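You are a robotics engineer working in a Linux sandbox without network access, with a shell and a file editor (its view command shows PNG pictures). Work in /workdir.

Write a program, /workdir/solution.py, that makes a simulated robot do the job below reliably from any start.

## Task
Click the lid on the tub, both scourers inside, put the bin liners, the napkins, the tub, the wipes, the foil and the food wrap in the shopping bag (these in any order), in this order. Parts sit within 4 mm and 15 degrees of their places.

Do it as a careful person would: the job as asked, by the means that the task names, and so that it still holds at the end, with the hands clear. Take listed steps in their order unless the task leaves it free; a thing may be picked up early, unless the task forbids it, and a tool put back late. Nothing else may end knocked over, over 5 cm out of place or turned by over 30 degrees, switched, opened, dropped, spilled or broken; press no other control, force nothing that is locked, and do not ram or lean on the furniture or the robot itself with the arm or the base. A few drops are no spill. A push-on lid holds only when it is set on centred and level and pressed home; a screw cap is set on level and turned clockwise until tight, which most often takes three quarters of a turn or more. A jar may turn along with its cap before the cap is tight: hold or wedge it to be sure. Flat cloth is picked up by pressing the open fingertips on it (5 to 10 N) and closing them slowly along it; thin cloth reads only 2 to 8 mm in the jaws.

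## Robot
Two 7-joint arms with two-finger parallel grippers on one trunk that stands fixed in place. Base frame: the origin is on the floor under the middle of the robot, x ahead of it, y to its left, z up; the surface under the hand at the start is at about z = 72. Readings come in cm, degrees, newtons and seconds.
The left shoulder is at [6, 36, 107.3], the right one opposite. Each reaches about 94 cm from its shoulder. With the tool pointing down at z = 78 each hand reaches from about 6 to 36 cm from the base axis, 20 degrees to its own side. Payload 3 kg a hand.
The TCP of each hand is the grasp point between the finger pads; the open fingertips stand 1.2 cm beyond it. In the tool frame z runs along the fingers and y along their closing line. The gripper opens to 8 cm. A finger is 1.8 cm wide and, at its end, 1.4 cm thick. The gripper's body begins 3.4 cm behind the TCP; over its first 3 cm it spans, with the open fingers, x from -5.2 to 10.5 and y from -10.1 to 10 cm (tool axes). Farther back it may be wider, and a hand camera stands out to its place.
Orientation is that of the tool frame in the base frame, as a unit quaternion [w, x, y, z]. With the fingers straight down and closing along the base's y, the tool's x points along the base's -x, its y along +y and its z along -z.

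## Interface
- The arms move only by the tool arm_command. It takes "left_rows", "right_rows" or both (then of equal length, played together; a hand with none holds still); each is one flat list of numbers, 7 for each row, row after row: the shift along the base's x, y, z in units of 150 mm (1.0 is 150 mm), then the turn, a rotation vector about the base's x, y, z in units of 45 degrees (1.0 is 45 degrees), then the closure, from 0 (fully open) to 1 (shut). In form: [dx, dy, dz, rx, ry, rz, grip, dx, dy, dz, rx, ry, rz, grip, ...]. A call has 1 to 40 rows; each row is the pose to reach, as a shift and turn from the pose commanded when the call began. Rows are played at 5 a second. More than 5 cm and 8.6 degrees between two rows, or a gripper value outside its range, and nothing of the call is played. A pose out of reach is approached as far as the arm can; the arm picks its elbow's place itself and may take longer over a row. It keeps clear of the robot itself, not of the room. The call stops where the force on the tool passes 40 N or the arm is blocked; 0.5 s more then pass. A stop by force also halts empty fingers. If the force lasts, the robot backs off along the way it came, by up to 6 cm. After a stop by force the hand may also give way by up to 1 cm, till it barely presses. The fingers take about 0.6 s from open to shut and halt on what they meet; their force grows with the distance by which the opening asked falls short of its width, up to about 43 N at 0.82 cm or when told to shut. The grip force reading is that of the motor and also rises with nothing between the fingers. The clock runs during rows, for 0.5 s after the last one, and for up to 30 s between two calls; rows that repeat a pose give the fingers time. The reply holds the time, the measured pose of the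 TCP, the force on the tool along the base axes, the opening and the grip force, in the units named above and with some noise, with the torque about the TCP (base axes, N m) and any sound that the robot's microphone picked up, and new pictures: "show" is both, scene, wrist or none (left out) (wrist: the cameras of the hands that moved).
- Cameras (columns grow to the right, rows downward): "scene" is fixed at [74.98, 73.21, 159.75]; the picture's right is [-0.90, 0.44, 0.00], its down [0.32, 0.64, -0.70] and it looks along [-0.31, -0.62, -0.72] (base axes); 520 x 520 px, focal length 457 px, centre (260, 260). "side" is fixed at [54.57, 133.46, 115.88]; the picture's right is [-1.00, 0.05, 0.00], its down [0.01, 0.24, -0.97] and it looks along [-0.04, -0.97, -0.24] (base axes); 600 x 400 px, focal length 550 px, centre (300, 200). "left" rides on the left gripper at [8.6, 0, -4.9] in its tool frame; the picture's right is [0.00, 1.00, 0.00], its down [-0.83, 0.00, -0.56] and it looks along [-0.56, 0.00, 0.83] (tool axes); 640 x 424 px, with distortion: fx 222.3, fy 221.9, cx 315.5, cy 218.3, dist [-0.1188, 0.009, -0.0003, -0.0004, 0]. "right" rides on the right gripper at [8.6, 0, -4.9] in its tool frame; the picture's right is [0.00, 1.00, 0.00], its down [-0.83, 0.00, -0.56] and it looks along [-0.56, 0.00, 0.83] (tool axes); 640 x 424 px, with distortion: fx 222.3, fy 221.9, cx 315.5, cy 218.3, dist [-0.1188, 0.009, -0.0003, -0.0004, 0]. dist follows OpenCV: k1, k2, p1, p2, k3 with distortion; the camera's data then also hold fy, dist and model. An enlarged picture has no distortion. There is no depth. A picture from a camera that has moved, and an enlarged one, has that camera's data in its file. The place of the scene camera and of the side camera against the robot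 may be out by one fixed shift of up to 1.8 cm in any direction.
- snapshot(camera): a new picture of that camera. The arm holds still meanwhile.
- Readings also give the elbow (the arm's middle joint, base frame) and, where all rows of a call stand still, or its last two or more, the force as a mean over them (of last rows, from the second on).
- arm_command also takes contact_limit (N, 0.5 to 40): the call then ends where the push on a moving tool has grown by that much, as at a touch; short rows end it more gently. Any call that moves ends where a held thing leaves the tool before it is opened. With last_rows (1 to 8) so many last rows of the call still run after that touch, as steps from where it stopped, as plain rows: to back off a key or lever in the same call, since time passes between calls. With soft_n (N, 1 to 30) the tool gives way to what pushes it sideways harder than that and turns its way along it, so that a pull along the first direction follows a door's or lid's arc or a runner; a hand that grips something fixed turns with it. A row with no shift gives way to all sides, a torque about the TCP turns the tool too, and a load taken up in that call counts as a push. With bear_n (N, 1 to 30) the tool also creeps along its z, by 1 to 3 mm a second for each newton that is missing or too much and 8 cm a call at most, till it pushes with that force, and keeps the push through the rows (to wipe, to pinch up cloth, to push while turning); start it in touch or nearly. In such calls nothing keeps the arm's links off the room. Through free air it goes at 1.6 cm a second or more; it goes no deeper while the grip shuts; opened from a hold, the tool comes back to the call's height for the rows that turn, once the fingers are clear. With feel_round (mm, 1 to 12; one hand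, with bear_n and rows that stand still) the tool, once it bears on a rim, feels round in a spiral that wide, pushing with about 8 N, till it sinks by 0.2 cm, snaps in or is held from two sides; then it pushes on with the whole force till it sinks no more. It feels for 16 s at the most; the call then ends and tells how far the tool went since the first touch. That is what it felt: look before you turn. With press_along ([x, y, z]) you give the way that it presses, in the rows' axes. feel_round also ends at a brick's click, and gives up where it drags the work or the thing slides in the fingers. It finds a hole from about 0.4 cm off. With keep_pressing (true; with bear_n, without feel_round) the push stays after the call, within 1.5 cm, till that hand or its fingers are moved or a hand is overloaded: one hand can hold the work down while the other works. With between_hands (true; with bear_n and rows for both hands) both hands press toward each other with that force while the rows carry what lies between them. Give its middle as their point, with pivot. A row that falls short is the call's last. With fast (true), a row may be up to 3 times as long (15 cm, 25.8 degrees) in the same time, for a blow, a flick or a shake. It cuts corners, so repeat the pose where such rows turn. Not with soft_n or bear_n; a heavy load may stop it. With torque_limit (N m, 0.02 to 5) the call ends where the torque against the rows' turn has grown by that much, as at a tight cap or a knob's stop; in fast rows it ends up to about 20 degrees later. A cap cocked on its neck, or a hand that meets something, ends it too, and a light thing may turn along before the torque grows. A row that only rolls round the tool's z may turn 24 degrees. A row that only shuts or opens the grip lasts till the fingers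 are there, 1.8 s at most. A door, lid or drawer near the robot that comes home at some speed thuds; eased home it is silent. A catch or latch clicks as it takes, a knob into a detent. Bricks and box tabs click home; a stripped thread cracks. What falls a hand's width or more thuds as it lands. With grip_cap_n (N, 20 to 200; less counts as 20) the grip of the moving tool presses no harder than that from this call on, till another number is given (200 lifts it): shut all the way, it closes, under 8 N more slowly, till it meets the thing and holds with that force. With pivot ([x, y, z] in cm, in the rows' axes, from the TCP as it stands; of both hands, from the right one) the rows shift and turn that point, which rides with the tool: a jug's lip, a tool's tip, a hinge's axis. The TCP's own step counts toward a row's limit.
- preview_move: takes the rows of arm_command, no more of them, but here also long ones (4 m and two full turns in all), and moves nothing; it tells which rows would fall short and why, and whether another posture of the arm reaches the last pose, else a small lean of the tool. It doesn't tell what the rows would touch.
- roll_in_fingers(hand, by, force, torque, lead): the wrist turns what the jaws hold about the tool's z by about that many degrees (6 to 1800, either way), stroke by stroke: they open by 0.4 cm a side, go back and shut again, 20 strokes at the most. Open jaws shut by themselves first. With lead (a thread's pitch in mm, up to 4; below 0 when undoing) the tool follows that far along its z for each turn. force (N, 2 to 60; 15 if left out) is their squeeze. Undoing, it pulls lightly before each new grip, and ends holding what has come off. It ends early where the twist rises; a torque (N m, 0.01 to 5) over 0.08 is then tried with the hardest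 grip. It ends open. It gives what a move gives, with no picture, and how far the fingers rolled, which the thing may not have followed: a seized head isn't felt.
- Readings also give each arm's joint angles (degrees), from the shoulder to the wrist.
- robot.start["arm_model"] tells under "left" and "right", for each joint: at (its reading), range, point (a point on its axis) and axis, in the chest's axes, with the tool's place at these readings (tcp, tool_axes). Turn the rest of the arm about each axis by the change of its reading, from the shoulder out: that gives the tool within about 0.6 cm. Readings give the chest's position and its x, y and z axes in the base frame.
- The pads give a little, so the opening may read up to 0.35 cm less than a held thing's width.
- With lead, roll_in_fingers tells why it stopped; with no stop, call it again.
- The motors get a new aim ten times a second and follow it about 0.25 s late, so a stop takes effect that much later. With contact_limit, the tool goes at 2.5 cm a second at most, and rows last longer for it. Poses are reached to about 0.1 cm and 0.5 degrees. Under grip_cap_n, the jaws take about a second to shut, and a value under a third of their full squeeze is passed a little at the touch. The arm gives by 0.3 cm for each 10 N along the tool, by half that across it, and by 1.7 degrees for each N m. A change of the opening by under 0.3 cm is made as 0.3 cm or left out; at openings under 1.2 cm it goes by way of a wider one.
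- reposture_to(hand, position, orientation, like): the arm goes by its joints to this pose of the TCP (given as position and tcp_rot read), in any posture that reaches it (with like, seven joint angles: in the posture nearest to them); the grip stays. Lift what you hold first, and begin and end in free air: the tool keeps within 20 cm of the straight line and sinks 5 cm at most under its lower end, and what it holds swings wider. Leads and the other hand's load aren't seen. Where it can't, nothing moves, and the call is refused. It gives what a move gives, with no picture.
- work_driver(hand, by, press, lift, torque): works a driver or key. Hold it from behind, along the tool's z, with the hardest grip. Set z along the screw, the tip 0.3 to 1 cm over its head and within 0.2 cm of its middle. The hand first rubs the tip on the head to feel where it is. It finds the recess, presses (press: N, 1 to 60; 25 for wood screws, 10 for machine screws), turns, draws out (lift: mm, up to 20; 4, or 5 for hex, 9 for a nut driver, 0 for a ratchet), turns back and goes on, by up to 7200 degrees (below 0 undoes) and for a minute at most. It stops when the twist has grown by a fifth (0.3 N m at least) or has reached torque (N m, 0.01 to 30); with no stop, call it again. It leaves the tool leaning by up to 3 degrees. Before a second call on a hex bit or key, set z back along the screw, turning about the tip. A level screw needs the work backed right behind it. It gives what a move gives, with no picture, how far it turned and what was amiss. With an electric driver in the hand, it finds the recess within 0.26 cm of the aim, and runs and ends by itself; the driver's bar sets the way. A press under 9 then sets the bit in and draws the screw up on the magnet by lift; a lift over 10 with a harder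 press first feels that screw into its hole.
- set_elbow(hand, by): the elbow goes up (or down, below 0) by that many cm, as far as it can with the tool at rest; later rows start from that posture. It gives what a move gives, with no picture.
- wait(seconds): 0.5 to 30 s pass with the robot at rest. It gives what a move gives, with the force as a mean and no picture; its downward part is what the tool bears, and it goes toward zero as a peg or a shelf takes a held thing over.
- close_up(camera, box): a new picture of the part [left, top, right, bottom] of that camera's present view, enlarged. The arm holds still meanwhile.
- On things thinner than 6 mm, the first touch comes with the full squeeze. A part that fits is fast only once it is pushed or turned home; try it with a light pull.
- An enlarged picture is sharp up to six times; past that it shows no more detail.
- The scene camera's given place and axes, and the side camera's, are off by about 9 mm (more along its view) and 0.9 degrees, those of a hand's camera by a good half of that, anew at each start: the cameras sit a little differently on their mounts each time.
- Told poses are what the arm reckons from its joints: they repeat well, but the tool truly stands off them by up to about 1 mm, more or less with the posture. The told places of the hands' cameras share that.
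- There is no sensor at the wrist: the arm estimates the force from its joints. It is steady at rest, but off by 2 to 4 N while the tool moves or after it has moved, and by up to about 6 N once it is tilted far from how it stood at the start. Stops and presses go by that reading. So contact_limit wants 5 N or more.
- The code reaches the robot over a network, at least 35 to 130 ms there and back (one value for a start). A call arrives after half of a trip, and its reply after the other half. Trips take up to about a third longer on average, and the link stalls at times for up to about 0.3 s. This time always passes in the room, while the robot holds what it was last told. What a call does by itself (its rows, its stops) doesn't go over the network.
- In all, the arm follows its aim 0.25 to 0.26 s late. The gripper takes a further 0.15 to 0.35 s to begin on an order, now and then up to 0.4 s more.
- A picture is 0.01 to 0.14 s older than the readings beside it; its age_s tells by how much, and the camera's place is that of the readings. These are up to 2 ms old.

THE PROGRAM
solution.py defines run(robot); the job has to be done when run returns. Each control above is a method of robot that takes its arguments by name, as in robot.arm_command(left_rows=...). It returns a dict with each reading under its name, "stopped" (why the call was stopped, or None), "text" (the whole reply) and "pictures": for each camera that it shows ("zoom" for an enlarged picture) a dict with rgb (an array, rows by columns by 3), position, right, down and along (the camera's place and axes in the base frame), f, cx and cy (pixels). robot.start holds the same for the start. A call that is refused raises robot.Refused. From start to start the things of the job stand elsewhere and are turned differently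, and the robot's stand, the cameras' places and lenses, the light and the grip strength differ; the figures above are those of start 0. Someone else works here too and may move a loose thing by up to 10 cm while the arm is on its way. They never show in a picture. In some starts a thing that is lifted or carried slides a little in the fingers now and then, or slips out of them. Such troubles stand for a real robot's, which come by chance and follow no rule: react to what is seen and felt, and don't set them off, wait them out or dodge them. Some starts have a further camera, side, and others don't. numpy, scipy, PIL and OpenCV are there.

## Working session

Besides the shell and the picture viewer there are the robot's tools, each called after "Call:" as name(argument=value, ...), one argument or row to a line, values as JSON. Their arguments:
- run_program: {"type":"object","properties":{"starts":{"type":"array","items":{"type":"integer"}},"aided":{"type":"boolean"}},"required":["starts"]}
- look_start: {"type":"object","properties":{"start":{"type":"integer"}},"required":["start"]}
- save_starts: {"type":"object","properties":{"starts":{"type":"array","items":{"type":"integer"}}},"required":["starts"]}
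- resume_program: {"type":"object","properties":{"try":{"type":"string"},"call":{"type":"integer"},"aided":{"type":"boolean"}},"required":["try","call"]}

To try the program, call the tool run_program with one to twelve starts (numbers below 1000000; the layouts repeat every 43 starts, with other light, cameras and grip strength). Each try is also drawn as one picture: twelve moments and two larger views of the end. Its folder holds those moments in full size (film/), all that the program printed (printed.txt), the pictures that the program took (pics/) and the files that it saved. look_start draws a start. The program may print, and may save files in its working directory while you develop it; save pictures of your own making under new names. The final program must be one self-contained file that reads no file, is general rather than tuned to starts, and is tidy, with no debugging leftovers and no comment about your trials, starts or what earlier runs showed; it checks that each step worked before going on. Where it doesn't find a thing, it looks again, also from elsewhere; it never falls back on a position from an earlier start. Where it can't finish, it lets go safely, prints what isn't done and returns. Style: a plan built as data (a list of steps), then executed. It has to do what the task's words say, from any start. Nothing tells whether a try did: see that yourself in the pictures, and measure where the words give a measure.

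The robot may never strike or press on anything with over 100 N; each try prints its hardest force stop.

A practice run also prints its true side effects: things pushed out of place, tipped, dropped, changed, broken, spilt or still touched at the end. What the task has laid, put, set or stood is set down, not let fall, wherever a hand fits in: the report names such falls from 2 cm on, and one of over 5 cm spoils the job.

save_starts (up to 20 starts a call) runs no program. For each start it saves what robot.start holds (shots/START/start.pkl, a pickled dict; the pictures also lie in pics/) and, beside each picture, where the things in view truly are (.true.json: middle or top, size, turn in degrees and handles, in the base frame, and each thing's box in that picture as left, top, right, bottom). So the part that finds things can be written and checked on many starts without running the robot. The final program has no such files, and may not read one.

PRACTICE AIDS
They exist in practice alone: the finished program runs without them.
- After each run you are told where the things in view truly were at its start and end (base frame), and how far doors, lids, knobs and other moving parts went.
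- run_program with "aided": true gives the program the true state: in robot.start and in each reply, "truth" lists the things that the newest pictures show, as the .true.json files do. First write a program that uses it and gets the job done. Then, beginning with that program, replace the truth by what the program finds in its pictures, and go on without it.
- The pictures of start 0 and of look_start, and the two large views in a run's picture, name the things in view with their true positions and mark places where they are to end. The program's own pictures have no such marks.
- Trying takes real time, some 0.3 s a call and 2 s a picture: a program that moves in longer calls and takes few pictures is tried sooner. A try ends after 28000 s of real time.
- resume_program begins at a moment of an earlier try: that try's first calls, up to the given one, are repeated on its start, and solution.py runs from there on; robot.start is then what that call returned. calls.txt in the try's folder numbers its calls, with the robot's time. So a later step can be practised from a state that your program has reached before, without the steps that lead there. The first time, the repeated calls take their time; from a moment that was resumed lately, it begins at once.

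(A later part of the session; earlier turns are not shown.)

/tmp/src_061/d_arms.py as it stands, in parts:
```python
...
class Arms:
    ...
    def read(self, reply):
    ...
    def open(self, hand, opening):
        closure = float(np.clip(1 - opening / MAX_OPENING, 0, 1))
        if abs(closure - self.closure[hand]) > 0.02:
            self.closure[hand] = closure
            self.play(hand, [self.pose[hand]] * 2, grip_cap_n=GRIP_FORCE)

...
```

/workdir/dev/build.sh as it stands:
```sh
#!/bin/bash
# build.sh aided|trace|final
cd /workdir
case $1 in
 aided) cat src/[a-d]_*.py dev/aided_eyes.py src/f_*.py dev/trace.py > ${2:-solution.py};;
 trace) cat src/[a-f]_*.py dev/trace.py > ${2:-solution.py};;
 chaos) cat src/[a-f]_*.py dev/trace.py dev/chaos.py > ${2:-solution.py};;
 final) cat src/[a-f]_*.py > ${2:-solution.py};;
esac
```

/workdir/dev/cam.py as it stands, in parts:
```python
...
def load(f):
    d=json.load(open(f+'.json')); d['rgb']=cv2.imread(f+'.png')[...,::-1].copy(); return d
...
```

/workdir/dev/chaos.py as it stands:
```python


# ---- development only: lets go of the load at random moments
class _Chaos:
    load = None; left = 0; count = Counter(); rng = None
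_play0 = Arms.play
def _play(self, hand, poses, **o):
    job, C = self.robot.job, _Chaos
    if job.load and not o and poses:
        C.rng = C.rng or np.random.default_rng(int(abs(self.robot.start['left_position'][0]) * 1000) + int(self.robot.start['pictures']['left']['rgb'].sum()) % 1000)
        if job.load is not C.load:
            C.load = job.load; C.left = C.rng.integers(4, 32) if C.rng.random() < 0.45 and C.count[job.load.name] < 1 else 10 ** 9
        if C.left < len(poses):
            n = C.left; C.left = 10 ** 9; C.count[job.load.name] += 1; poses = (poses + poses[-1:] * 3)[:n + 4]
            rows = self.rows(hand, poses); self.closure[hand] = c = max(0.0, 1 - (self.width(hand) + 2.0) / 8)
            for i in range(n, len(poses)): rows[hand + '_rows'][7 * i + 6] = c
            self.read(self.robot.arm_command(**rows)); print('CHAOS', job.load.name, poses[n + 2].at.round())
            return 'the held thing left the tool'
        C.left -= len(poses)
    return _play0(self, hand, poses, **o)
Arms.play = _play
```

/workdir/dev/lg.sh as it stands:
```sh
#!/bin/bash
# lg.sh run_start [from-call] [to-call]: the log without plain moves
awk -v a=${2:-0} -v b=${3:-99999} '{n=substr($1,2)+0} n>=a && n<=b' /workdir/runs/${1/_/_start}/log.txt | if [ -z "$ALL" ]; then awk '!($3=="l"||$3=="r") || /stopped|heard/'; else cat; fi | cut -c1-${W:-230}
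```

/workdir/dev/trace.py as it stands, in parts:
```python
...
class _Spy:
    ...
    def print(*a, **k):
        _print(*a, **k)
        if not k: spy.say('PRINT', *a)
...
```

Call:
resume_program(
  try="061_start93",
  call=185,
  aided=true,
)

```text
start 93: the program ran to its end; ended at 247 s after 28 calls; force stops 0; side effects: none; picture: runs/062_start93/film.png
truly, at the start (base frame, cm): tub middle [39.6, 16.6, 73.0], turned 133.0 degrees; steel scourer middle [39.3, 40.7, 73.7], turned 142.0 degrees; steel scourer middle [51.7, 19.4, 73.7], turned -32.0 degrees; tub lid middle [64.1, 24.3, 73.4], turned -29.0 degrees; bin liners middle [70.2, 10.4, 74.6], turned 49.0 degrees; shopping bag middle [47.4, -9.0, 79.2]; napkins middle [72.4, -26.3, 74.1], turned 104.0 degrees; wipes middle [57.4, -50.0, 73.6], turned -111.0 degrees; foil middle [36.5, -38.8, 74.1], turned -92.0 degrees; food wrap middle [46.1, -40.9, 74.1], turned 2.0 degrees
truly, at the end (base frame, cm): tub middle [40.0, 16.2, 73.0], turned 133.0 degrees; steel scourer middle [38.3, 18.0, 74.1], turned 100.0 degrees; steel scourer middle [41.5, 14.4, 74.1], turned -16.0 degrees; tub lid middle [40.0, 16.2, 74.9], turned -47.0 degrees; bin liners middle [70.2, 10.4, 74.6], turned 49.0 degrees; shopping bag middle [47.4, -9.0, 79.2]; napkins middle [72.4, -26.3, 74.1], turned 104.0 degrees; wipes middle [57.4, -50.0, 73.6], turned -111.0 degrees; foil middle [36.5, -38.8, 74.1], turned -92.0 degrees; food wrap middle [46.1, -40.9, 74.1], turned 2.0 degrees
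Setback: no hand can get at the tub
Done.
end 246.5
```

```bash
cd /workdir; dev/lg.sh 062_93 | head -20 | cut -c1-200
```

```text
#0 t=0 ===== set_lid_on []
#0 t=0 free_spots 1.5s tub ('left', 'right') 80
#0 t=0 transfer 0.9s tub None
#0 t=0 shove 0.7s tub None None
#0 t=0 transfer 0.9s tub None
#0 t=0 PRINT Setback: no hand can get at the tub
#0 t=0 ===== recover []
#1 t=0 seen 0.3s closed t (39.8,16.2,133) d0.24 e0.31   
#1 t=0 ===== click_lid []
#4 t=208.5 seen 0.2s closed t (39.8,16.2,133) d0.24 e0.31   
#7 t=211.2 seen 0.7s closed t (39.8,16.3,133) d0.16 e0.21   
#22 t=236.6 l 19 [40.37, 15.62, 77.53] F [-0.4, 0.2, 2.0] w 2.99 ff 0.1 q [-92, -28, 135, 148, 63, 22, -62] {'contact_limit': 24} heard: snap stopped in row 14 (left hand): the force on the tool chang
#26 t=240.8 seen 0.8s closed t (39.9,16.1,133) d0.17 e0.13   
#26 t=240.8 ===== withdraw []
#28 t=246.5 PRINT Done.
```

```bash
cd /workdir; dev/build.sh trace
```

```text
(no output)
```

Call:
run_program(
  starts=[96,97,98,99,100,101,102,103,104,105,106,107],
  aided=true,
)

```text
start 96: the program ran to its end; ended at 515 s after 413 calls; force stops 0; side effects: shop bag was pushed out of place; picture: runs/063_start96/film.png
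truly, at the start (base frame, cm): tub middle [38.7, 65.8, 73.0], turned -15.0 degrees; steel scourer middle [50.7, 72.9, 73.7], turned 163.0 degrees; steel scourer middle [41.0, 56.9, 73.7], turned 24.0 degrees; tub lid middle [63.4, 48.4, 73.4], turned 69.0 degrees; bin liners middle [61.8, 77.6, 74.6], turned 129.0 degrees; shopping bag middle [42.4, 36.0, 79.2]; napkins middle [65.8, 6.8, 74.1], turned 78.0 degrees; wipes middle [53.5, 6.9, 73.6], turned 171.0 degrees; foil middle [31.5, 3.5, 74.1], turned -91.0 degrees; food wrap middle [43.9, 1.0, 74.1], turned -1.0 degrees
truly, at the end (base frame, cm): tub middle [33.5, 36.3, 80.9], turned 37.0 degrees; steel scourer middle [35.3, 37.5, 82.1], turned -154.0 degrees; steel scourer middle [31.5, 34.6, 81.7], turned 147.0 degrees; tub lid middle [33.4, 36.1, 82.7], turned 37.0 degrees; bin liners middle [32.2, 46.6, 74.6], turned -53.0 degrees; shopping bag middle [34.6, 38.5, 79.6]; napkins middle [38.5, 41.2, 78.3]; wipes middle [34.7, 33.4, 77.8]; foil middle [34.0, 39.6, 74.2], turned 33.0 degrees; food wrap middle [33.7, 31.1, 74.2], turned 122.0 degrees
Setback: the fingers missed the napkins
Done.
end 515.0

start 97: the program ran to its end; ended at 507 s after 377 calls; force stops 0; side effects: none; picture: runs/063_start97/film.png
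truly, at the start (base frame, cm): tub middle [35.8, 16.4, 73.0], turned -168.0 degrees; steel scourer middle [38.3, 34.2, 73.7], turned -141.0 degrees; steel scourer middle [34.5, 25.0, 73.7], turned -17.0 degrees; tub lid middle [61.0, 26.4, 73.4], turned -79.0 degrees; bin liners middle [52.0, 7.9, 74.6], turned 161.0 degrees; shopping bag middle [42.4, -14.0, 79.2]; napkins middle [58.1, -28.5, 74.1], turned -96.0 degrees; wipes middle [70.3, -48.7, 73.6], turned 159.0 degrees; foil middle [31.5, -57.0, 74.1], turned 85.0 degrees; food wrap middle [40.3, -43.2, 74.1], turned 169.0 degrees
truly, at the end (base frame, cm): tub middle [43.5, -15.0, 81.0], turned -138.0 degrees; steel scourer middle [41.6, -16.8, 81.9], turned -103.0 degrees; steel scourer middle [45.2, -13.6, 82.2], turned -14.0 degrees; tub lid middle [43.5, -15.2, 82.8], turned -138.0 degrees; bin liners middle [36.5, -4.6, 74.6], turned 132.0 degrees; shopping bag middle [41.9, -14.3, 79.3]; napkins middle [44.9, -10.6, 78.3]; wipes middle [42.6, -19.0, 77.8]; foil middle [41.7, -13.1, 74.2], turned 43.0 degrees; food wrap middle [42.7, -21.1, 74.2], turned 128.0 degrees
Done.
end 507.4

start 98: the program ran to its end; ended at 509 s after 390 calls; force stops 0; side effects: none; picture: runs/063_start98/film.png
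truly, at the start (base frame, cm): tub middle [69.3, 23.3, 73.0], turned -108.0 degrees; steel scourer middle [50.6, 34.2, 73.7], turned 61.0 degrees; steel scourer middle [52.4, 19.6, 73.7], turned 50.0 degrees; tub lid middle [64.0, 38.0, 73.4], turned -130.0 degrees; bin liners middle [80.4, 18.5, 74.6], turned 107.0 degrees; shopping bag middle [62.4, -4.0, 79.2]; napkins middle [85.0, -24.5, 74.1], turned 144.0 degrees; wipes middle [84.2, -50.7, 73.6], turned 31.0 degrees; foil middle [52.6, -41.1, 74.1], turned -95.0 degrees; food wrap middle [60.5, -41.2, 74.1], turned -174.0 degrees
truly, at the end (base frame, cm): tub middle [63.4, -4.2, 81.0], turned 41.0 degrees; steel scourer middle [61.5, -6.0, 81.9], turned -140.0 degrees; steel scourer middle [65.2, -2.9, 82.2], turned 120.0 degrees; tub lid middle [63.4, -4.4, 82.8], turned 41.0 degrees; bin liners middle [59.0, 4.9, 74.6], turned -47.0 degrees; shopping bag middle [61.5, -3.7, 79.3]; napkins middle [64.7, 0.2, 78.3]; wipes middle [62.4, -7.9, 77.8]; foil middle [61.7, -2.1, 74.1], turned -139.0 degrees; food wrap middle [62.1, -10.4, 74.2], turned 128.0 degrees
Setback: the foil slipped out
Done.
end 508.5

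start 99: the program ran to its end; ended at 491 s after 378 calls; force stops 1, the hardest at 40 N; side effects: none; picture: runs/063_start99/film.png
truly, at the start (base frame, cm): tub middle [55.5, 19.7, 73.0], turned -29.0 degrees; steel scourer middle [41.7, 16.4, 73.7], turned 20.0 degrees; steel scourer middle [56.0, 39.9, 73.7], turned -85.0 degrees; tub lid middle [45.2, 33.5, 73.4], turned -9.0 degrees; bin liners middle [75.2, 20.1, 74.6], turned -157.0 degrees; shopping bag middle [52.4, -4.0, 79.2]; napkins middle [67.8, -33.1, 74.1], turned -118.0 degrees; wipes middle [65.3, -49.1, 73.6], turned 130.0 degrees; foil middle [42.1, -40.0, 74.1], turned -93.0 degrees; food wrap middle [52.5, -39.9, 74.1], turned -167.0 degrees
truly, at the end (base frame, cm): tub middle [54.3, -4.8, 81.0], turned 40.0 degrees; steel scourer middle [56.4, -3.5, 82.0], turned 149.0 degrees; steel scourer middle [52.7, -6.7, 82.0], turned 50.0 degrees; tub lid middle [54.6, -5.1, 82.8], turned 40.0 degrees; bin liners middle [48.0, 4.9, 74.6], turned 134.0 degrees; shopping bag middle [51.7, -4.0, 79.3]; napkins middle [56.2, -0.8, 78.1]; wipes middle [52.6, -8.3, 77.8]; foil middle [51.6, -1.6, 74.1], turned -137.0 degrees; food wrap middle [52.1, -10.9, 74.2], turned -52.0 degrees
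Setback: the fingers met something over the foil
Done.
end 491.4

start 100: the program ran to its end; ended at 574 s after 434 calls; force stops 0; side effects: none; picture: runs/063_start100/film.png
truly, at the start (base frame, cm): tub middle [69.6, 9.3, 73.0], turned 56.0 degrees; steel scourer middle [49.3, 32.4, 73.7], turned -153.0 degrees; steel scourer middle [40.4, 15.7, 73.7], turned 147.0 degrees; tub lid middle [68.8, 24.9, 73.4], turned -34.0 degrees; bin liners middle [47.9, 22.5, 74.6], turned -2.0 degrees; shopping bag middle [52.4, -4.0, 79.2]; napkins middle [72.3, -21.6, 74.1], turned -153.0 degrees; wipes middle [68.7, -40.5, 73.6], turned 156.0 degrees; foil middle [43.0, -40.5, 74.1], turned -81.0 degrees; food wrap middle [50.8, -37.7, 74.1], turned -180.0 degrees
truly, at the end (base frame, cm): tub middle [54.0, -4.9, 81.0], turned -140.0 degrees; steel scourer middle [55.9, -3.6, 82.2], turned 6.0 degrees; steel scourer middle [52.1, -6.7, 81.9], turned 35.0 degrees; tub lid middle [54.0, -5.1, 82.8], turned 39.0 degrees; bin liners middle [49.6, 3.6, 74.6], turned -46.0 degrees; shopping bag middle [51.8, -3.9, 79.3]; napkins middle [55.6, -1.1, 78.3]; wipes middle [52.3, -8.2, 77.8]; foil middle [51.6, -2.5, 74.2], turned 42.0 degrees; food wrap middle [52.3, -10.8, 74.2], turned 129.0 degrees
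Done.
end 574.2

start 101: the program ran to its end; ended at 458 s after 360 calls; force stops 0; side effects: none; picture: runs/063_start101/film.png
truly, at the start (base frame, cm): tub middle [68.2, 35.7, 73.0], turned -47.0 degrees; steel scourer middle [74.6, 23.5, 73.7], turned 7.0 degrees; steel scourer middle [51.2, 21.6, 73.7], turned 28.0 degrees; tub lid middle [55.0, 35.9, 73.4], turned 0.0 degrees; bin liners middle [61.9, 20.5, 74.6], turned -36.0 degrees; shopping bag middle [62.4, -4.0, 79.2]; napkins middle [85.1, -22.2, 74.1], turned 40.0 degrees; wipes middle [91.0, -37.6, 73.6], turned 77.0 degrees; foil middle [50.7, -36.5, 74.1], turned -97.0 degrees; food wrap middle [59.4, -32.5, 74.1], turned 178.0 degrees
truly, at the end (base frame, cm): tub middle [63.6, -5.1, 81.0], turned 38.0 degrees; steel scourer middle [65.6, -3.8, 82.2], turned 102.0 degrees; steel scourer middle [61.7, -6.8, 81.9], turned 128.0 degrees; tub lid middle [63.7, -5.3, 82.8], turned 39.0 degrees; bin liners middle [58.6, 3.7, 74.6], turned -46.0 degrees; shopping bag middle [61.7, -4.0, 79.3]; napkins middle [65.6, -0.7, 78.3]; wipes middle [61.9, -8.6, 77.8]; foil middle [61.7, -3.3, 74.1], turned -138.0 degrees; food wrap middle [62.5, -11.3, 74.2], turned 129.0 degrees
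Done.
end 458.0

start 102: the program ran to its end; ended at 600 s after 396 calls; force stops 0; side effects: none; picture: runs/063_start102/film.png
truly, at the start (base frame, cm): tub middle [53.8, 9.1, 73.0], turned -77.0 degrees; steel scourer middle [72.7, -3.3, 73.7], turned 98.0 degrees; steel scourer middle [55.5, -5.7, 73.7], turned -105.0 degrees; tub lid middle [41.1, 11.7, 73.4], turned -25.0 degrees; bin liners middle [46.5, -8.1, 74.6], turned -85.0 degrees; shopping bag middle [47.5, -29.0, 79.2]; napkins middle [59.1, -52.3, 74.1], turned 38.0 degrees; wipes middle [57.6, -66.7, 73.6], turned -67.0 degrees; foil middle [36.6, -70.0, 74.1], turned -77.0 degrees; food wrap middle [46.5, -60.3, 74.1], turned 178.0 degrees
truly, at the end (base frame, cm): tub middle [48.7, -29.6, 81.1], turned -141.0 degrees; steel scourer middle [46.9, -31.4, 82.0], turned 141.0 degrees; steel scourer middle [50.7, -28.3, 82.2], turned -129.0 degrees; tub lid middle [48.8, -29.8, 82.9], turned -141.0 degrees; bin liners middle [43.5, -21.0, 74.6], turned -45.0 degrees; shopping bag middle [46.7, -28.9, 79.3]; napkins middle [50.7, -26.1, 78.2]; wipes middle [46.9, -33.7, 77.8]; foil middle [45.9, -27.8, 74.1], turned 42.0 degrees; food wrap middle [47.2, -36.1, 74.2], turned 130.0 degrees
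Done.
end 600.4

start 103: the program ran to its end; ended at 575 s after 410 calls; force stops 1, the hardest at 40 N; side effects: none; picture: runs/063_start103/film.png
truly, at the start (base frame, cm): tub middle [42.0, -23.0, 73.0], turned 10.0 degrees; steel scourer middle [31.4, -20.7, 73.7], turned 47.0 degrees; steel scourer middle [37.2, -9.9, 73.7], turned -93.0 degrees; tub lid middle [55.8, -1.2, 73.4], turned -158.0 degrees; bin liners middle [60.7, -11.8, 74.6], turned -65.0 degrees; shopping bag middle [42.5, -44.0, 79.2]; napkins middle [60.6, -58.9, 74.1], turned 86.0 degrees; wipes middle [56.5, -87.8, 73.6], turned 146.0 degrees; foil middle [32.0, -82.9, 74.1], turned 90.0 degrees; food wrap middle [38.5, -72.6, 74.1], turned -177.0 degrees
truly, at the end (base frame, cm): tub middle [43.7, -45.0, 81.1], turned 43.0 degrees; steel scourer middle [45.5, -43.6, 82.3], turned 147.0 degrees; steel scourer middle [41.9, -46.9, 81.9], turned -81.0 degrees; tub lid middle [43.7, -45.2, 82.9], turned -137.0 degrees; bin liners middle [39.7, -36.4, 74.6], turned 134.0 degrees; shopping bag middle [41.8, -44.1, 79.3]; napkins middle [46.0, -41.6, 78.3]; wipes middle [42.7, -49.0, 77.8]; foil middle [41.2, -42.4, 74.1], turned 42.0 degrees; food wrap middle [42.2, -49.7, 74.2], turned -52.0 degrees
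Setback: the fingers met something over the foil
Done.
end 574.6

start 104: the program ran to its end; ended at 426 s after 344 calls; force stops 0; side effects: none; picture: runs/063_start104/film.png
truly, at the start (base frame, cm): tub middle [60.7, 37.8, 73.0], turned 3.0 degrees; steel scourer middle [45.9, 40.1, 73.7], turned -108.0 degrees; steel scourer middle [46.6, 24.4, 73.7], turned 115.0 degrees; tub lid middle [68.0, 16.0, 73.4], turned -17.0 degrees; bin liners middle [48.0, 49.8, 74.6], turned -109.0 degrees; shopping bag middle [47.4, 1.0, 79.2]; napkins middle [67.0, -13.0, 74.1], turned 151.0 degrees; wipes middle [63.4, -40.2, 73.6], turned -93.0 degrees; foil middle [39.7, -31.8, 74.1], turned -84.0 degrees; food wrap middle [49.3, -26.9, 74.1], turned 7.0 degrees
truly, at the end (base frame, cm): tub middle [48.6, -0.3, 81.1], turned 40.0 degrees; steel scourer middle [46.8, -2.1, 82.0], turned -106.0 degrees; steel scourer middle [50.4, 1.1, 82.2], turned 74.0 degrees; tub lid middle [48.7, -0.5, 82.9], turned 41.0 degrees; bin liners middle [43.8, 8.9, 74.6], turned -47.0 degrees; shopping bag middle [46.8, 1.1, 79.3]; napkins middle [50.5, 3.6, 78.3]; wipes middle [47.2, -3.5, 77.8]; foil middle [46.5, 2.2, 74.1], turned -139.0 degrees; food wrap middle [47.4, -6.0, 74.2], turned 129.0 degrees
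Done.
end 426.5

start 105: the program ran to its end; ended at 440 s after 348 calls; force stops 0; side effects: none; picture: runs/063_start105/film.png
truly, at the start (base frame, cm): tub middle [68.1, 27.3, 73.0], turned 23.0 degrees; steel scourer middle [53.6, 29.2, 73.7], turned 88.0 degrees; steel scourer middle [45.8, 26.3, 73.7], turned 134.0 degrees; tub lid middle [57.4, 39.8, 73.4], turned 141.0 degrees; bin liners middle [85.6, 33.1, 74.6], turned 126.0 degrees; shopping bag middle [57.4, 1.0, 79.2]; napkins middle [79.9, -18.1, 74.1], turned 35.0 degrees; wipes middle [63.0, -39.4, 73.6], turned 1.0 degrees; foil middle [53.3, -33.9, 74.1], turned 75.0 degrees; food wrap middle [78.7, -42.3, 74.1], turned 26.0 degrees
truly, at the end (base frame, cm): tub middle [58.6, -0.1, 81.0], turned -141.0 degrees; steel scourer middle [56.7, -1.9, 81.9], turned -58.0 degrees; steel scourer middle [60.4, 1.3, 82.2], turned -66.0 degrees; tub lid middle [58.6, -0.3, 82.8], turned 39.0 degrees; bin liners middle [53.7, 9.2, 74.6], turned -46.0 degrees; shopping bag middle [56.8, 1.1, 79.3]; napkins middle [59.9, 4.6, 78.3]; wipes middle [57.5, -3.8, 77.8]; foil middle [56.6, 2.2, 74.2], turned 43.0 degrees; food wrap middle [57.6, -5.9, 74.2], turned -51.0 degrees
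Done.
end 439.5

start 106: the program ran to its end; ended at 487 s after 366 calls; force stops 0; side effects: none; picture: runs/063_start106/film.png
truly, at the start (base frame, cm): tub middle [52.2, 20.9, 73.0], turned 18.0 degrees; steel scourer middle [49.0, 35.8, 73.7], turned -24.0 degrees; steel scourer middle [34.5, 35.2, 73.7], turned 113.0 degrees; tub lid middle [31.0, 22.1, 73.4], turned -104.0 degrees; bin liners middle [67.5, 15.4, 74.6], turned 36.0 degrees; shopping bag middle [42.4, -4.0, 79.2]; napkins middle [63.2, -22.0, 74.1], turned -98.0 degrees; wipes middle [48.6, -49.4, 73.6], turned -176.0 degrees; foil middle [33.5, -40.2, 74.1], turned -95.0 degrees; food wrap middle [40.7, -36.5, 74.1], turned 179.0 degrees
truly, at the end (base frame, cm): tub middle [43.5, -4.6, 81.0], turned 41.0 degrees; steel scourer middle [45.4, -3.3, 82.2], turned -15.0 degrees; steel scourer middle [41.7, -6.4, 81.9], turned 120.0 degrees; tub lid middle [43.6, -4.8, 83.0], turned -140.0 degrees; bin liners middle [38.5, 3.8, 74.6], turned -46.0 degrees; shopping bag middle [41.7, -3.9, 79.3]; napkins middle [45.3, -0.5, 78.3]; wipes middle [42.1, -8.4, 77.8]; foil middle [41.4, -2.9, 74.1], turned -138.0 degrees; food wrap middle [42.2, -10.9, 74.2], turned -51.0 degrees
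Done.
end 486.5

start 107: the program ran to its end; ended at 534 s after 395 calls; force stops 0; side effects: none; picture: runs/063_start107/film.png
truly, at the start (base frame, cm): tub middle [63.0, 14.9, 73.0], turned 81.0 degrees; steel scourer middle [38.3, 36.1, 73.7], turned 53.0 degrees; steel scourer middle [47.0, 22.2, 73.7], turned -112.0 degrees; tub lid middle [51.1, 42.1, 73.4], turned -163.0 degrees; bin liners middle [68.1, 30.4, 74.6], turned -114.0 degrees; shopping bag middle [47.4, 1.0, 79.2]; napkins middle [72.6, -14.9, 74.1], turned -153.0 degrees; wipes middle [54.7, -42.8, 73.6], turned -175.0 degrees; foil middle [38.8, -30.2, 74.1], turned -87.0 degrees; food wrap middle [45.5, -28.2, 74.1], turned 179.0 degrees
truly, at the end (base frame, cm): tub middle [48.7, 0.4, 81.0], turned 42.0 degrees; steel scourer middle [46.9, -1.5, 81.9], turned 99.0 degrees; steel scourer middle [50.5, 1.8, 82.2], turned 11.0 degrees; tub lid middle [48.8, 0.2, 82.8], turned -137.0 degrees; bin liners middle [43.9, 8.8, 74.6], turned -46.0 degrees; shopping bag middle [46.7, 1.1, 79.3]; napkins middle [50.7, 4.7, 78.3]; wipes middle [47.2, -3.4, 77.8]; foil middle [46.6, 2.1, 74.2], turned -137.0 degrees; food wrap middle [47.0, -5.6, 74.2], turned 128.0 degrees
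Setback: the left hand stopped: stopped in row 3 (left hand): the held thing left the tool; the commanded pose is now the measured one
Done.
end 534.1
```

```bash
cd /workdir; python3 - <<'E'
import pickle
S=pickle.load(open('/workdir/runs/063_start96/shots.pkl','rb'))
last=None
for s in S:
    t=[(t['name'][:9],t['centre']) for t in s['truth'] or [] if t['name'] in('shopping bag',)]
    if t and t!=last: print(s['n'],s['step'],t)
    last=t or last
E
grep -n "=====\|PRINT" runs/063_start96/log.txt | cut -c1-120
```

```text
4 survey [] [('shopping ', [42.4, 36.0, 79.2])]
160 fold_handle_out [] [('shopping ', [34.5, 38.6, 79.6])]
224 put_in_bag ['bin liners'] [('shopping ', [34.5, 38.5, 79.6])]
232 put_in_bag ['foil'] [('shopping ', [34.6, 38.5, 79.6])]
1:#0 t=0 ===== survey []
12:#8 t=14.3 ===== seat_scourer [1]
60:#59 t=74.5 ===== seat_scourer [2]
88:#89 t=111.3 ===== set_lid_on []
120:#123 t=150.4 ===== click_lid []
141:#145 t=180.5 ===== fold_handle_out []
157:#160 t=208.2 ===== put_in_bag ['food wrap']
188:#193 t=253.1 ===== put_in_bag ['bin liners']
220:#227 t=293.6 ===== put_in_bag ['foil']
252:#261 t=339.1 ===== put_in_bag ['wipes']
287:#298 t=388.9 ===== put_in_bag ['napkins']
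303:#316 t=408.6 PRINT Setback: the fingers missed the napkins
304:#316 t=408.6 ===== recover []
308:#319 t=413.0 ===== put_in_bag ['napkins']
365:#378 t=478.5 ===== put_in_bag ['closed tub']
397:#412 t=512.8 ===== withdraw []
399:#413 t=515.0 PRINT Done.
```

```bash
cd /workdir; for s in 99 103; do n=$(grep -n "met something" runs/063_start$s/log.txt | cut -d: -f1); sed -n "$((n-14)),$((n+6))p" runs/063_start$s/log.txt | cut -c1-230; echo; done
```

```text
#221 t=310.9 l 22 [32.42, 46.9, 133.51] F [-0.5, 2.3, 1.0] w 5.92 ff 0.0 q [-3, -44, -10, 117, -7, 106, -16] 
#222 t=311.7 l 1 [32.03, 47.94, 133.98] F [-1.1, 1.9, 1.0] w 5.92 ff 0.0 q [-4, -43, -10, 116, -8, 106, -14] 
#223 t=311.7 transfer 0.4s foil right c2.1 [ 42.3 -40.2  75.3] y87 p0 r0 o6.8 0.0 step[0. 0.]
#224 t=315.2 r 14 [42.32, -40.18, 98.06] F [-0.4, 0.2, -0.8] w 4.88 ff 0.0 q [25, -29, -34, 158, -21, 49, -78] 
#225 t=316.8 r 2 [42.31, -40.22, 98.05] F [-0.9, -0.4, -1.4] w 7.97 ff 0.1 q [25, -29, -34, 158, -21, 49, -78] 
#226 t=316.8 seen 0.7s foil (42.3,-40.1,87) d0.24 e0.21; wipes (65.4,-49.0,40) d0.34 e0.16; napkins (67.9,-33.2,62) d0.28 e0.17   
#228 t=316.8 transfer 0.0s foil right c1.3 [ 42.3 -40.1  75.3] y87 p0 r0 o6.8 0.0 step[0. 0.]
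#229 t=319.6 r 6 [42.32, -40.08, 82.49] F [-0.2, -0.7, 0.4] w 7.97 ff 0.1 q [36, 5, -40, 162, 12, 15, -102] 
#230 t=319.6 seen 1.1s foil (42.2,-40.0,87) d0.16 e0.10   
#232 t=319.6 transfer 0.0s foil right c1.2 [ 42.2 -40.   75.3] y87 p0 r0 o6.8 0.0 step[0. 0.]
#233 t=321.7 r 1 [42.32, -40.07, 82.48] F [-0.5, -0.5, 0.0] w 7.97 ff 0.0 q [36, 5, -40, 162, 12, 15, -103] 
#234 t=323.1 r 2 [42.32, -40.07, 82.48] F [-0.6, -0.5, 0.3] w 6.78 ff 0.0 q [36, 5, -40, 162, 12, 15, -103] 
#235 t=324.2 r 3 [42.18, -40.01, 78.92] F [-0.9, -0.5, 0.4] w 6.78 ff 0.0 q [26, 14, -24, 159, 34, 10, -118] 
#236 t=326.2 r 12 [42.23, -39.96, 77.44] F [0.0, 0.7, -0.7] w 6.78 ff 0.0 q [20, 17, -17, 158, 40, 8, -123] {'contact_limit': 8} stopped in row 7 (right hand): the force on the tool passed its limit at 40 N (the readings are from 
#236 t=326.2 PRINT Setback: the fingers met something over the foil
#236 t=326.2 ===== recover []
#237 t=328.8 r 10 [42.26, -40.06, 98.05] F [-1.0, -0.5, -0.6] w 6.78 ff 0.1 q [28, -30, -36, 158, -23, 49, -76] 
#238 t=330.1 r 2 [42.27, -40.03, 98.05] F [-1.1, -0.2, -0.8] w 7.97 ff 0.0 q [28, -30, -36, 158, -23, 49, -76] 
#239 t=330.1 seen 1.1s foil (45.8,-47.7,87) d0.36 e0.13; napkins (67.9,-33.1,62) d0.28 e0.15   
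#239 t=330.1 ===== put_in_bag ['foil']
#241 t=330.1 transfer 0.3s foil right c1.3 [ 45.8 -47.7  75.3] y87 p0 r0 o6.8 0.0 step[0. 0.]

#233 t=363.4 seen 0.4s bag (42.0,-44.2,-1) d0.30 e0.88!!  droop [] 
#233 t=363.4 ===== put_in_bag ['foil']
#235 t=363.4 transfer 0.6s foil right c6.7 [ 32.  -85.8  75.3] y89 p15 r0 o6.8 -3.0 step[0. 0.]
#236 t=367.7 r 12 [31.89, -85.86, 97.95] F [0.8, 0.1, -0.9] w 5.92 ff 0.2 q [-20, 6, -41, 132, -7, 31, -144] 
#237 t=369.1 r 2 [31.98, -85.84, 97.95] F [0.8, 0.6, -1.2] w 7.99 ff 0.1 q [-20, 6, -41, 132, -7, 31, -144] 
#238 t=369.1 seen 0.2s foil (32.1,-82.8,269) d0.25 e0.12; wipes (56.5,-87.9,56) d0.36 e0.08   
#240 t=369.1 transfer 0.0s foil right c6.5 [ 32.1 -85.8  75.3] y89 p15 r0 o6.8 -3.0 step[0. 0.]
#241 t=371.2 r 6 [31.96, -85.85, 82.54] F [-0.1, -0.4, 0.6] w 7.99 ff 0.1 q [-34, 27, -25, 133, 12, 10, -156] 
#242 t=371.2 seen 0.3s foil (32.1,-82.9,269) d0.18 e0.11; wipes (56.6,-87.9,55) d0.36 e0.13   
#244 t=371.2 transfer 0.0s foil right c6.5 [ 32.1 -85.9  75.3] y89 p15 r0 o6.8 -3.0 step[0. 0.]
#245 t=372.5 r 1 [32.13, -85.81, 82.53] F [-1.3, 0.0, 0.7] w 7.99 ff 0.0 q [-34, 27, -25, 133, 12, 10, -156] 
#246 t=374.3 r 2 [32.13, -85.8, 82.53] F [-1.3, 0.0, 0.7] w 6.77 ff 0.0 q [-34, 27, -25, 133, 12, 10, -156] 
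#247 t=375.4 r 3 [32.09, -85.92, 78.86] F [0.0, -0.4, 1.2] w 6.77 ff 0.1 q [-38, 32, -20, 131, 14, 7, -157] 
#248 t=377.1 r 12 [32.14, -85.9, 77.62] F [0.0, -0.4, 0.5] w 6.73 ff 0.3 q [-39, 34, -19, 130, 14, 5, -157] {'contact_limit': 8} stopped in row 6 (right hand): the force on the tool passed its limit at 40 N (the readings are from 
#248 t=377.1 PRINT Setback: the fingers met something over the foil
#248 t=377.1 ===== recover []
#249 t=379.9 r 10 [31.98, -85.8, 98.0] F [0.6, 0.6, -0.3] w 6.77 ff 0.0 q [-24, 5, -38, 132, -8, 31, -143] 
#250 t=381.1 r 2 [32.0, -85.8, 97.97] F [0.7, 0.3, -0.1] w 7.96 ff 0.0 q [-24, 5, -38, 132, -8, 31, -143] 
#251 t=381.1 seen 0.4s foil (30.0,-92.6,269) d0.23 e0.13; wipes (56.6,-87.9,55) d0.36 e0.11   
#251 t=381.1 ===== put_in_bag ['foil']
#253 t=381.1 transfer 0.6s foil right c6.5 [ 30.  -95.6  75.3] y89 p15 r0 o6.8 -3.0 step[0. 0.]
```

```bash
cd /workdir; sed -n 141,158p runs/063_start96/log.txt | cut -c1-250; echo; sed -n 287,330p runs/063_start96/log.txt | cut -c1-200
```

```text
#145 t=180.5 ===== fold_handle_out []
#146 t=183.1 l 6 [34.43, 65.52, 97.96] F [-1.3, -0.2, -1.3] w 8.0 ff 0.1 q [-6, -21, -40, 150, -18, 47, -32] 
#147 t=183.1 viewpoint 0.0s left [ 43.1  35.8 112.1] y0 p0 r0
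#148 t=185.6 l 9 [43.14, 35.77, 112.09] F [-1.4, -0.4, 0.5] w 8.0 ff 0.0 q [9, -34, -7, 144, -4, 70, 4] 
#149 t=185.6 seen 0.8s bin line (61.4,77.1,38) d0.44 e0.60; bag (41.5,35.9,0) d0.30 e0.28  droop [1] 
#150 t=185.6 handle_arc 0.0s left [45.  35.9 85.4] y-90 p0 r-20 [19.5 35.8 88. ] y0 p45 r0
#151 t=190.2 l 15 [44.97, 35.87, 99.98] F [-1.6, 0.7, 1.1] w 8.0 ff 0.2 q [27, -11, -26, 138, -4, 72, -86] 
#152 t=191.8 l 2 [44.98, 35.89, 100.0] F [-1.6, 0.6, 1.2] w 5.6 ff 0.0 q [27, -11, -26, 138, -4, 72, -86] 
#153 t=193.8 l 7 [44.94, 35.98, 85.37] F [-1.2, 1.1, 1.5] w 5.6 ff 0.0 q [26, 8, -26, 144, 5, 49, -93] 
#154 t=196.9 l 4 [44.95, 35.98, 85.36] F [-1.2, 1.2, 1.5] w 0.02 ff 0.1 q [26, 8, -26, 144, 5, 49, -93] 
#155 t=202.1 l 23 [19.44, 35.69, 88.04] F [-0.8, 0.0, 1.1] w 0.02 ff 0.1 q [9, -18, -10, 173, -2, 71, 3] 
#156 t=203.9 l 2 [19.45, 35.69, 88.06] F [-0.9, 0.0, 0.9] w 8.0 ff 0.1 q [9, -19, -10, 173, -2, 71, 3] 
#157 t=205.9 l 7 [21.43, 35.86, 102.02] F [-0.8, 1.0, 0.2] w 8.0 ff 0.0 q [9, -38, -9, 161, -2, 101, 5] 
#158 t=205.9 viewpoint 0.0s left [ 43.3  35.9 112.1] y-0 p0 r0
#159 t=208.2 l 8 [43.38, 35.85, 112.12] F [-1.4, 2.0, 0.1] w 8.0 ff 0.0 q [9, -33, -8, 143, -4, 70, 4] 
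#160 t=208.2 seen 1.3s napkins (66.0,7.2,78) d0.35 e0.42; bin line (61.4,77.1,38) d0.44 e0.70; food wra (44.1,1.2,90) d0.31 e0.28; wipes (53.5,7.2,82) d0.31 e0.27; foil (31.6,3.6,90) d0.31 e0.16; bag (34.0,38.4,-7) d0.30 e0.29  droop [] 
#160 t=208.2 ===== put_in_bag ['food wrap']
#162 t=208.2 transfer 2.9s food wrap left c2.1 [44.1  1.2 74.7] y-90 p15 r0 o6.2 0.0 step[0. 0.]

#298 t=388.9 ===== put_in_bag ['napkins']
#300 t=388.9 transfer 1.1s napkins left c2.0 [65.6  7.1 74.8] y-104 p0 r0 o8.0 0.0 step[0. 0.]
#301 t=394.6 l 16 [65.57, 7.06, 98.01] F [-0.4, 1.7, 0.5] w 4.93 ff 0.1 q [-111, -36, 128, 97, 32, 63, -96] 
#302 t=396.0 l 2 [65.56, 7.1, 97.99] F [-1.2, 1.2, -0.5] w 8.0 ff 0.1 q [-111, -36, 128, 97, 32, 63, -96] 
#303 t=396.0 seen 0.0s napkins (65.8,7.0,77) d0.24 e0.23   
#305 t=396.0 transfer 0.1s napkins left c1.9 [65.8  7.  74.8] y-103 p0 r0 o8.0 0.0 step[0. 0.]
#306 t=398.1 l 6 [65.82, 6.97, 81.97] F [-0.1, 0.2, 1.1] w 8.0 ff 0.0 q [-118, -50, 138, 98, 42, 49, -102] 
#307 t=398.1 seen 0.0s napkins (65.9,6.9,77) d0.17 e0.14   
#309 t=398.1 transfer 0.1s napkins left c1.8 [65.9  6.9 74.8] y-103 p0 r0 o8.0 0.0 step[0. 0.]
#310 t=399.3 l 1 [65.79, 7.13, 81.99] F [0.2, 0.2, 0.6] w 8.0 ff 0.0 q [-118, -50, 138, 98, 42, 50, -101] 
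#311 t=400.5 l 3 [65.9, 6.81, 78.46] F [-0.5, 1.2, -0.1] w 8.0 ff 0.1 q [-119, -54, 140, 96, 44, 47, -102] 
#312 t=403.5 l 12 [65.89, 7.0, 74.81] F [-1.5, -0.9, -1.2] w 8.0 ff 0.2 q [-121, -58, 143, 94, 47, 45, -104] {'contact_limit': 8}
#313 t=405.1 l 2 [65.9, 6.99, 74.82] F [-1.6, -1.0, -1.2] w 6.1 ff 0.1 q [-121, -58, 143, 94, 47, 45, -104] 
#314 t=406.6 l 2 [65.9, 6.99, 74.82] F [-1.6, -0.9, -1.1] w 4.39 ff 0.1 q [-121, -58, 143, 94, 47, 45, -104] 
#315 t=407.6 l 2 [65.9, 6.99, 74.82] F [-1.6, -0.9, -1.1] w 3.98 ff 0.2 q [-121, -58, 143, 94, 47, 45, -104] 
#316 t=408.6 l 2 [65.9, 6.99, 74.82] F [-1.6, -0.9, -1.1] w 3.59 ff 0.1 q [-121, -58, 143, 94, 47, 45, -104] 
#316 t=408.6 PRINT Setback: the fingers missed the napkins
#316 t=408.6 ===== recover []
#317 t=410.0 l 2 [65.9, 6.99, 74.81] F [-1.6, -0.8, -1.1] w 8.0 ff 0.2 q [-121, -58, 143, 94, 47, 45, -104] 
#318 t=413.0 l 12 [65.85, 6.94, 97.98] F [-1.0, 0.0, -2.2] w 8.0 ff 0.0 q [-112, -36, 129, 96, 31, 64, -96] 
#319 t=413.0 seen 0.5s napkins (74.9,2.9,80) d0.27 e0.24   
#319 t=413.0 ===== put_in_bag ['napkins']
#319 t=413.0 transfer 0.3s napkins None
#319 t=413.0 free_spots 0.9s napkins ['left'] 80
#321 t=413.0 transfer 3.1s napkins left c4.1 [74.5  1.7 75.1] y-100 p0 r12 o7.2 1.2 step[-0.7  0.1]
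#322 t=419.5 l 4 [73.71, 1.9, 98.01] F [-0.9, 0.5, 0.0] w 8.0 ff 0.1 q [-118, -48, 131, 80, 37, 57, -90] 
#323 t=419.5 seen 0.0s napkins (74.7,2.9,79) d0.23 e0.15   
#325 t=419.5 transfer 0.4s napkins left c3.6 [74.3  1.8 75.1] y-101 p0 r12 o7.4 1.2 step[-0.7  0.1]
#326 t=422.0 l 6 [73.56, 1.85, 82.11] F [-1.2, 1.0, 1.3] w 8.0 ff 0.1 q [-122, -60, 140, 82, 45, 42, -96] 
#327 t=422.0 seen 0.4s napkins (74.8,2.9,78) d0.16 e0.12   
#329 t=422.0 transfer 0.3s napkins left c3.5 [74.3  1.8 75.1] y-102 p0 r12 o7.4 1.2 step[-0.7  0.2]
#330 t=423.8 l 1 [73.57, 2.03, 82.29] F [-1.5, 0.5, 1.1] w 8.0 ff 0.0 q [-122, -60, 140, 82, 45, 43, -96] 
#331 t=425.0 l 2 [73.56, 2.03, 82.29] F [-1.5, 0.5, 1.1] w 7.4 ff 0.0 q [-122, -60, 140, 82, 45, 43, -96] 
#332 t=426.2 l 3 [73.61, 1.91, 78.56] F [-0.3, -0.7, 0.1] w 7.4 ff 0.0 q [-124, -63, 142, 80, 46, 40, -98] 
#333 t=429.2 l 12 [74.29, 1.77, 75.11] F [0.7, 0.5, -0.7] w 7.4 ff 0.0 q [-126, -68, 143, 74, 47, 40, -97] {'contact_limit': 8}
#334 t=430.6 l 2 [74.29, 1.74, 75.11] F [1.4, 0.1, -0.9] w 6.1 ff 0.0 q [-126, -69, 143, 74, 47, 40, -96] 
#335 t=431.9 l 2 [74.29, 1.73, 75.11] F [1.3, 0.1, -1.0] w 4.34 ff 2.9 q [-126, -69, 143, 74, 47, 40, -96]  stopped in row 2 (left hand): the held thing left the tool; the commanded pose is now the me
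#336 t=432.9 l 2 [74.29, 1.73, 75.1] F [1.4, 0.0, -1.3] w 4.34 ff 3.2 q [-126, -69, 143, 74, 47, 40, -96] 
#337 t=434.1 l 3 [73.64, 1.95, 78.61] F [0.0, 1.8, -1.2] w 4.33 ff 2.7 q [-123, -64, 141, 79, 47, 41, -97] 
#338 t=435.3 l 3 [73.48, 1.94, 82.21] F [0.1, 1.3, -2.2] w 4.33 ff 2.4 q [-122, -60, 139, 81, 46, 43, -96] 
#339 t=435.3 placement 0.1s napkins left c0.3 [70.7  0.4 75.1] y-90 p0 r0 o8.0 1.2 step[0. 0.]
#340 t=436.8 l 4 [70.67, 0.42, 82.24] F [0.1, 1.6, 1.1] w 4.33 ff 2.5 q [-122, -62, 137, 75, 44, 60, -81] 
#341 t=436.8 seen 0.0s    
#342 t=436.8 placement 0.1s napkins left c0.2 [70.7  0.4 75.1] y-90 p0 r0 o8.0 1.2 step[0. 0.]
```

View /workdir/runs/063_start96/film.png

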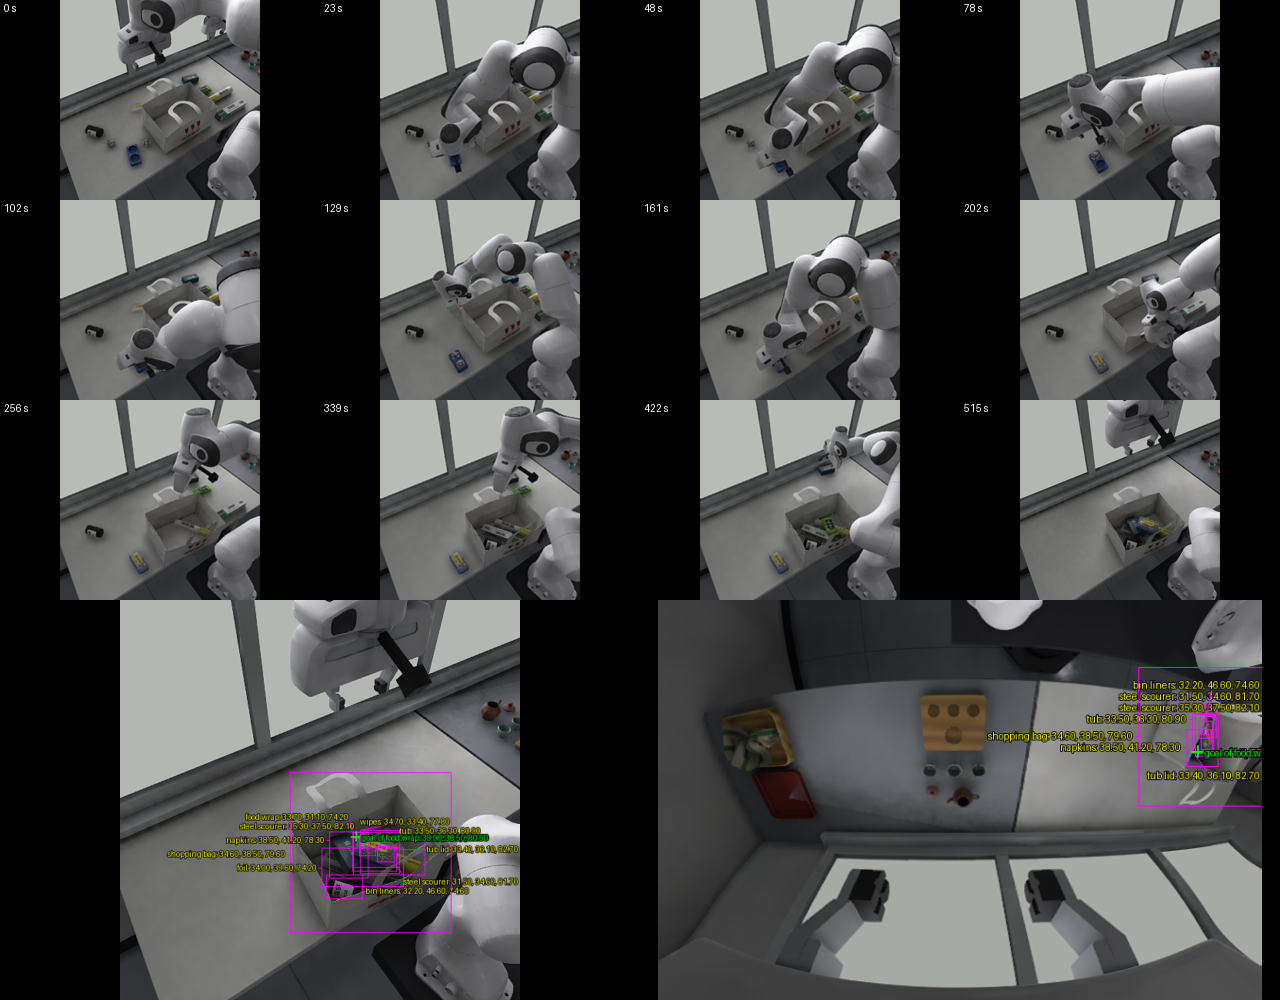

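```bash
cd /workdir; python3 - <<'E'
import pickle,glob,re,numpy as np
from collections import defaultdict
R=defaultdict(list)
for d in sorted(glob.glob('/workdir/runs/0[3-9]*')):
    try: S=pickle.load(open(d+'/shots.pkl','rb')); L=open(d+'/log.txt').read()
    except Exception: continue
    for m in re.finditer(r'#(\d+) t=\S+ handle_arc \S+ (\w+) \[(.*?)\] y(\S+) p(\S+) r(\S+) \[(.*?)\] y(\S+) p(\S+) r(\S+)',L):
        n=int(m[1]); B=[(s['n'],t['centre']) for s in S for t in s['truth'] or [] if t['name']=='shopping bag']
        a=[c for k,c in B if k<=n]; b=[c for k,c in B if k>n]
        if not a or not b: continue
        dd=np.subtract(b[0],a[-1]).round(1)
        R[(m[2],m[4],m[5],m[6],m[8],m[9])].append((d[-11:].replace('start',''),tuple(np.round(a[-1][:2]).astype(int).tolist()),tuple(dd.tolist())))
for k,v in R.items():
    print(k,len(v))
    big=[x for x in v if np.hypot(*x[2][:2])>0.9]
    print('   ',v if len(v)<9 else big)
E
```

```text
('left', '-90', '0', '-20', '-90', '0') 53
    [('/041_3', (47, -9), (-2.3, -0.1, 0.0)), ('/041_6', (52, -4), (-2.4, 0.1, 0.0))]
('left', '-89', '0', '-20', '-89', '0') 8
    [('/040_0', (52, -4), (-1.8, 0.1, 0.0)), ('/041_4', (62, 6), (-0.7, 0.0, 0.1)), ('/042_7', (47, -9), (-0.7, 0.0, 0.1)), ('045_21', (47, 1), (-0.7, 0.0, 0.1)), ('048_28', (47, 1), (-0.7, 0.0, 0.1)), ('052_67', (52, -4), (-0.7, 0.0, 0.1)), ('053_51', (47, 1), (-0.7, 0.0, 0.1)), ('054_56', (52, -4), (-0.7, 0.0, 0.1))]
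('left', '90', '0', '20', '0', '45') 1
    [('042_10', (42, 36), (-0.8, 0.2, 0.1))]
('left', '-91', '0', '-20', '-91', '0') 2
    [('042_11', (42, -14), (-0.7, 0.0, 0.1)), ('061_87', (42, -14), (-0.7, 0.0, 0.1))]
('right', '91', '0', '20', '91', '0') 1
    [('042_12', (62, -4), (-0.7, 0.0, 0.1))]
('right', '90', '0', '20', '90', '0') 8
    [('042_15', (62, -4), (-0.7, 0.0, 0.1)), ('045_15', (62, -4), (-0.7, 0.0, 0.1)), ('048_26', (62, -14), (-0.7, 0.0, 0.1)), ('052_26', (62, -14), (-0.8, 0.0, 0.1)), ('052_69', (62, -14), (-0.7, 0.0, 0.1)), ('054_58', (62, -4), (-0.7, 0.0, 0.1)), ('63_101', (62, -4), (-0.7, 0.0, 0.1)), ('063_98', (62, -4), (-0.7, 0.0, 0.1))]
('right', '90', '0', '20', '-0', '45') 5
    [('042_16', (48, -29), (-0.9, 0.3, 0.1)), ('045_16', (48, -29), (-0.8, 0.1, 0.1)), ('054_59', (48, -29), (-0.8, 0.0, 0.1)), ('054_60', (42, -44), (-0.8, 0.0, 0.1)), ('63_103', (42, -44), (-0.8, 0.1, 0.1))]
('right', '-90', '0', '-20', '0', '45') 1
    [('042_17', (42, -45), (-0.7, 0.0, 0.1))]
('left', '90', '0', '20', '-0', '45') 1
    [('045_10', (42, 36), (-0.8, 0.3, 0.1))]
('left', '-90', '0', '20', '-90', '0') 1
    [('046_23', (46, -9), (0.8, 0.0, 0.0))]
('right', '90', '0', '20', '0', '45') 2
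    [('048_27', (48, -29), (-0.8, 0.0, 0.1)), ('63_102', (48, -29), (-0.8, 0.0, 0.1))]
('left', '-90', '0', '-20', '0', '45') 2
    [('053_53', (42, 36), (-0.7, 0.0, 0.1)), ('063_96', (42, 36), (-7.9, 2.6, 0.4))]
('right', '89', '0', '20', '89', '0') 3
    [('054_55', (62, -4), (-0.7, 0.0, 0.1)), ('061_92', (54, -4), (0.0, 0.0, 0.0)), ('061_92', (54, -4), (0.0, 0.0, 0.0))]
```

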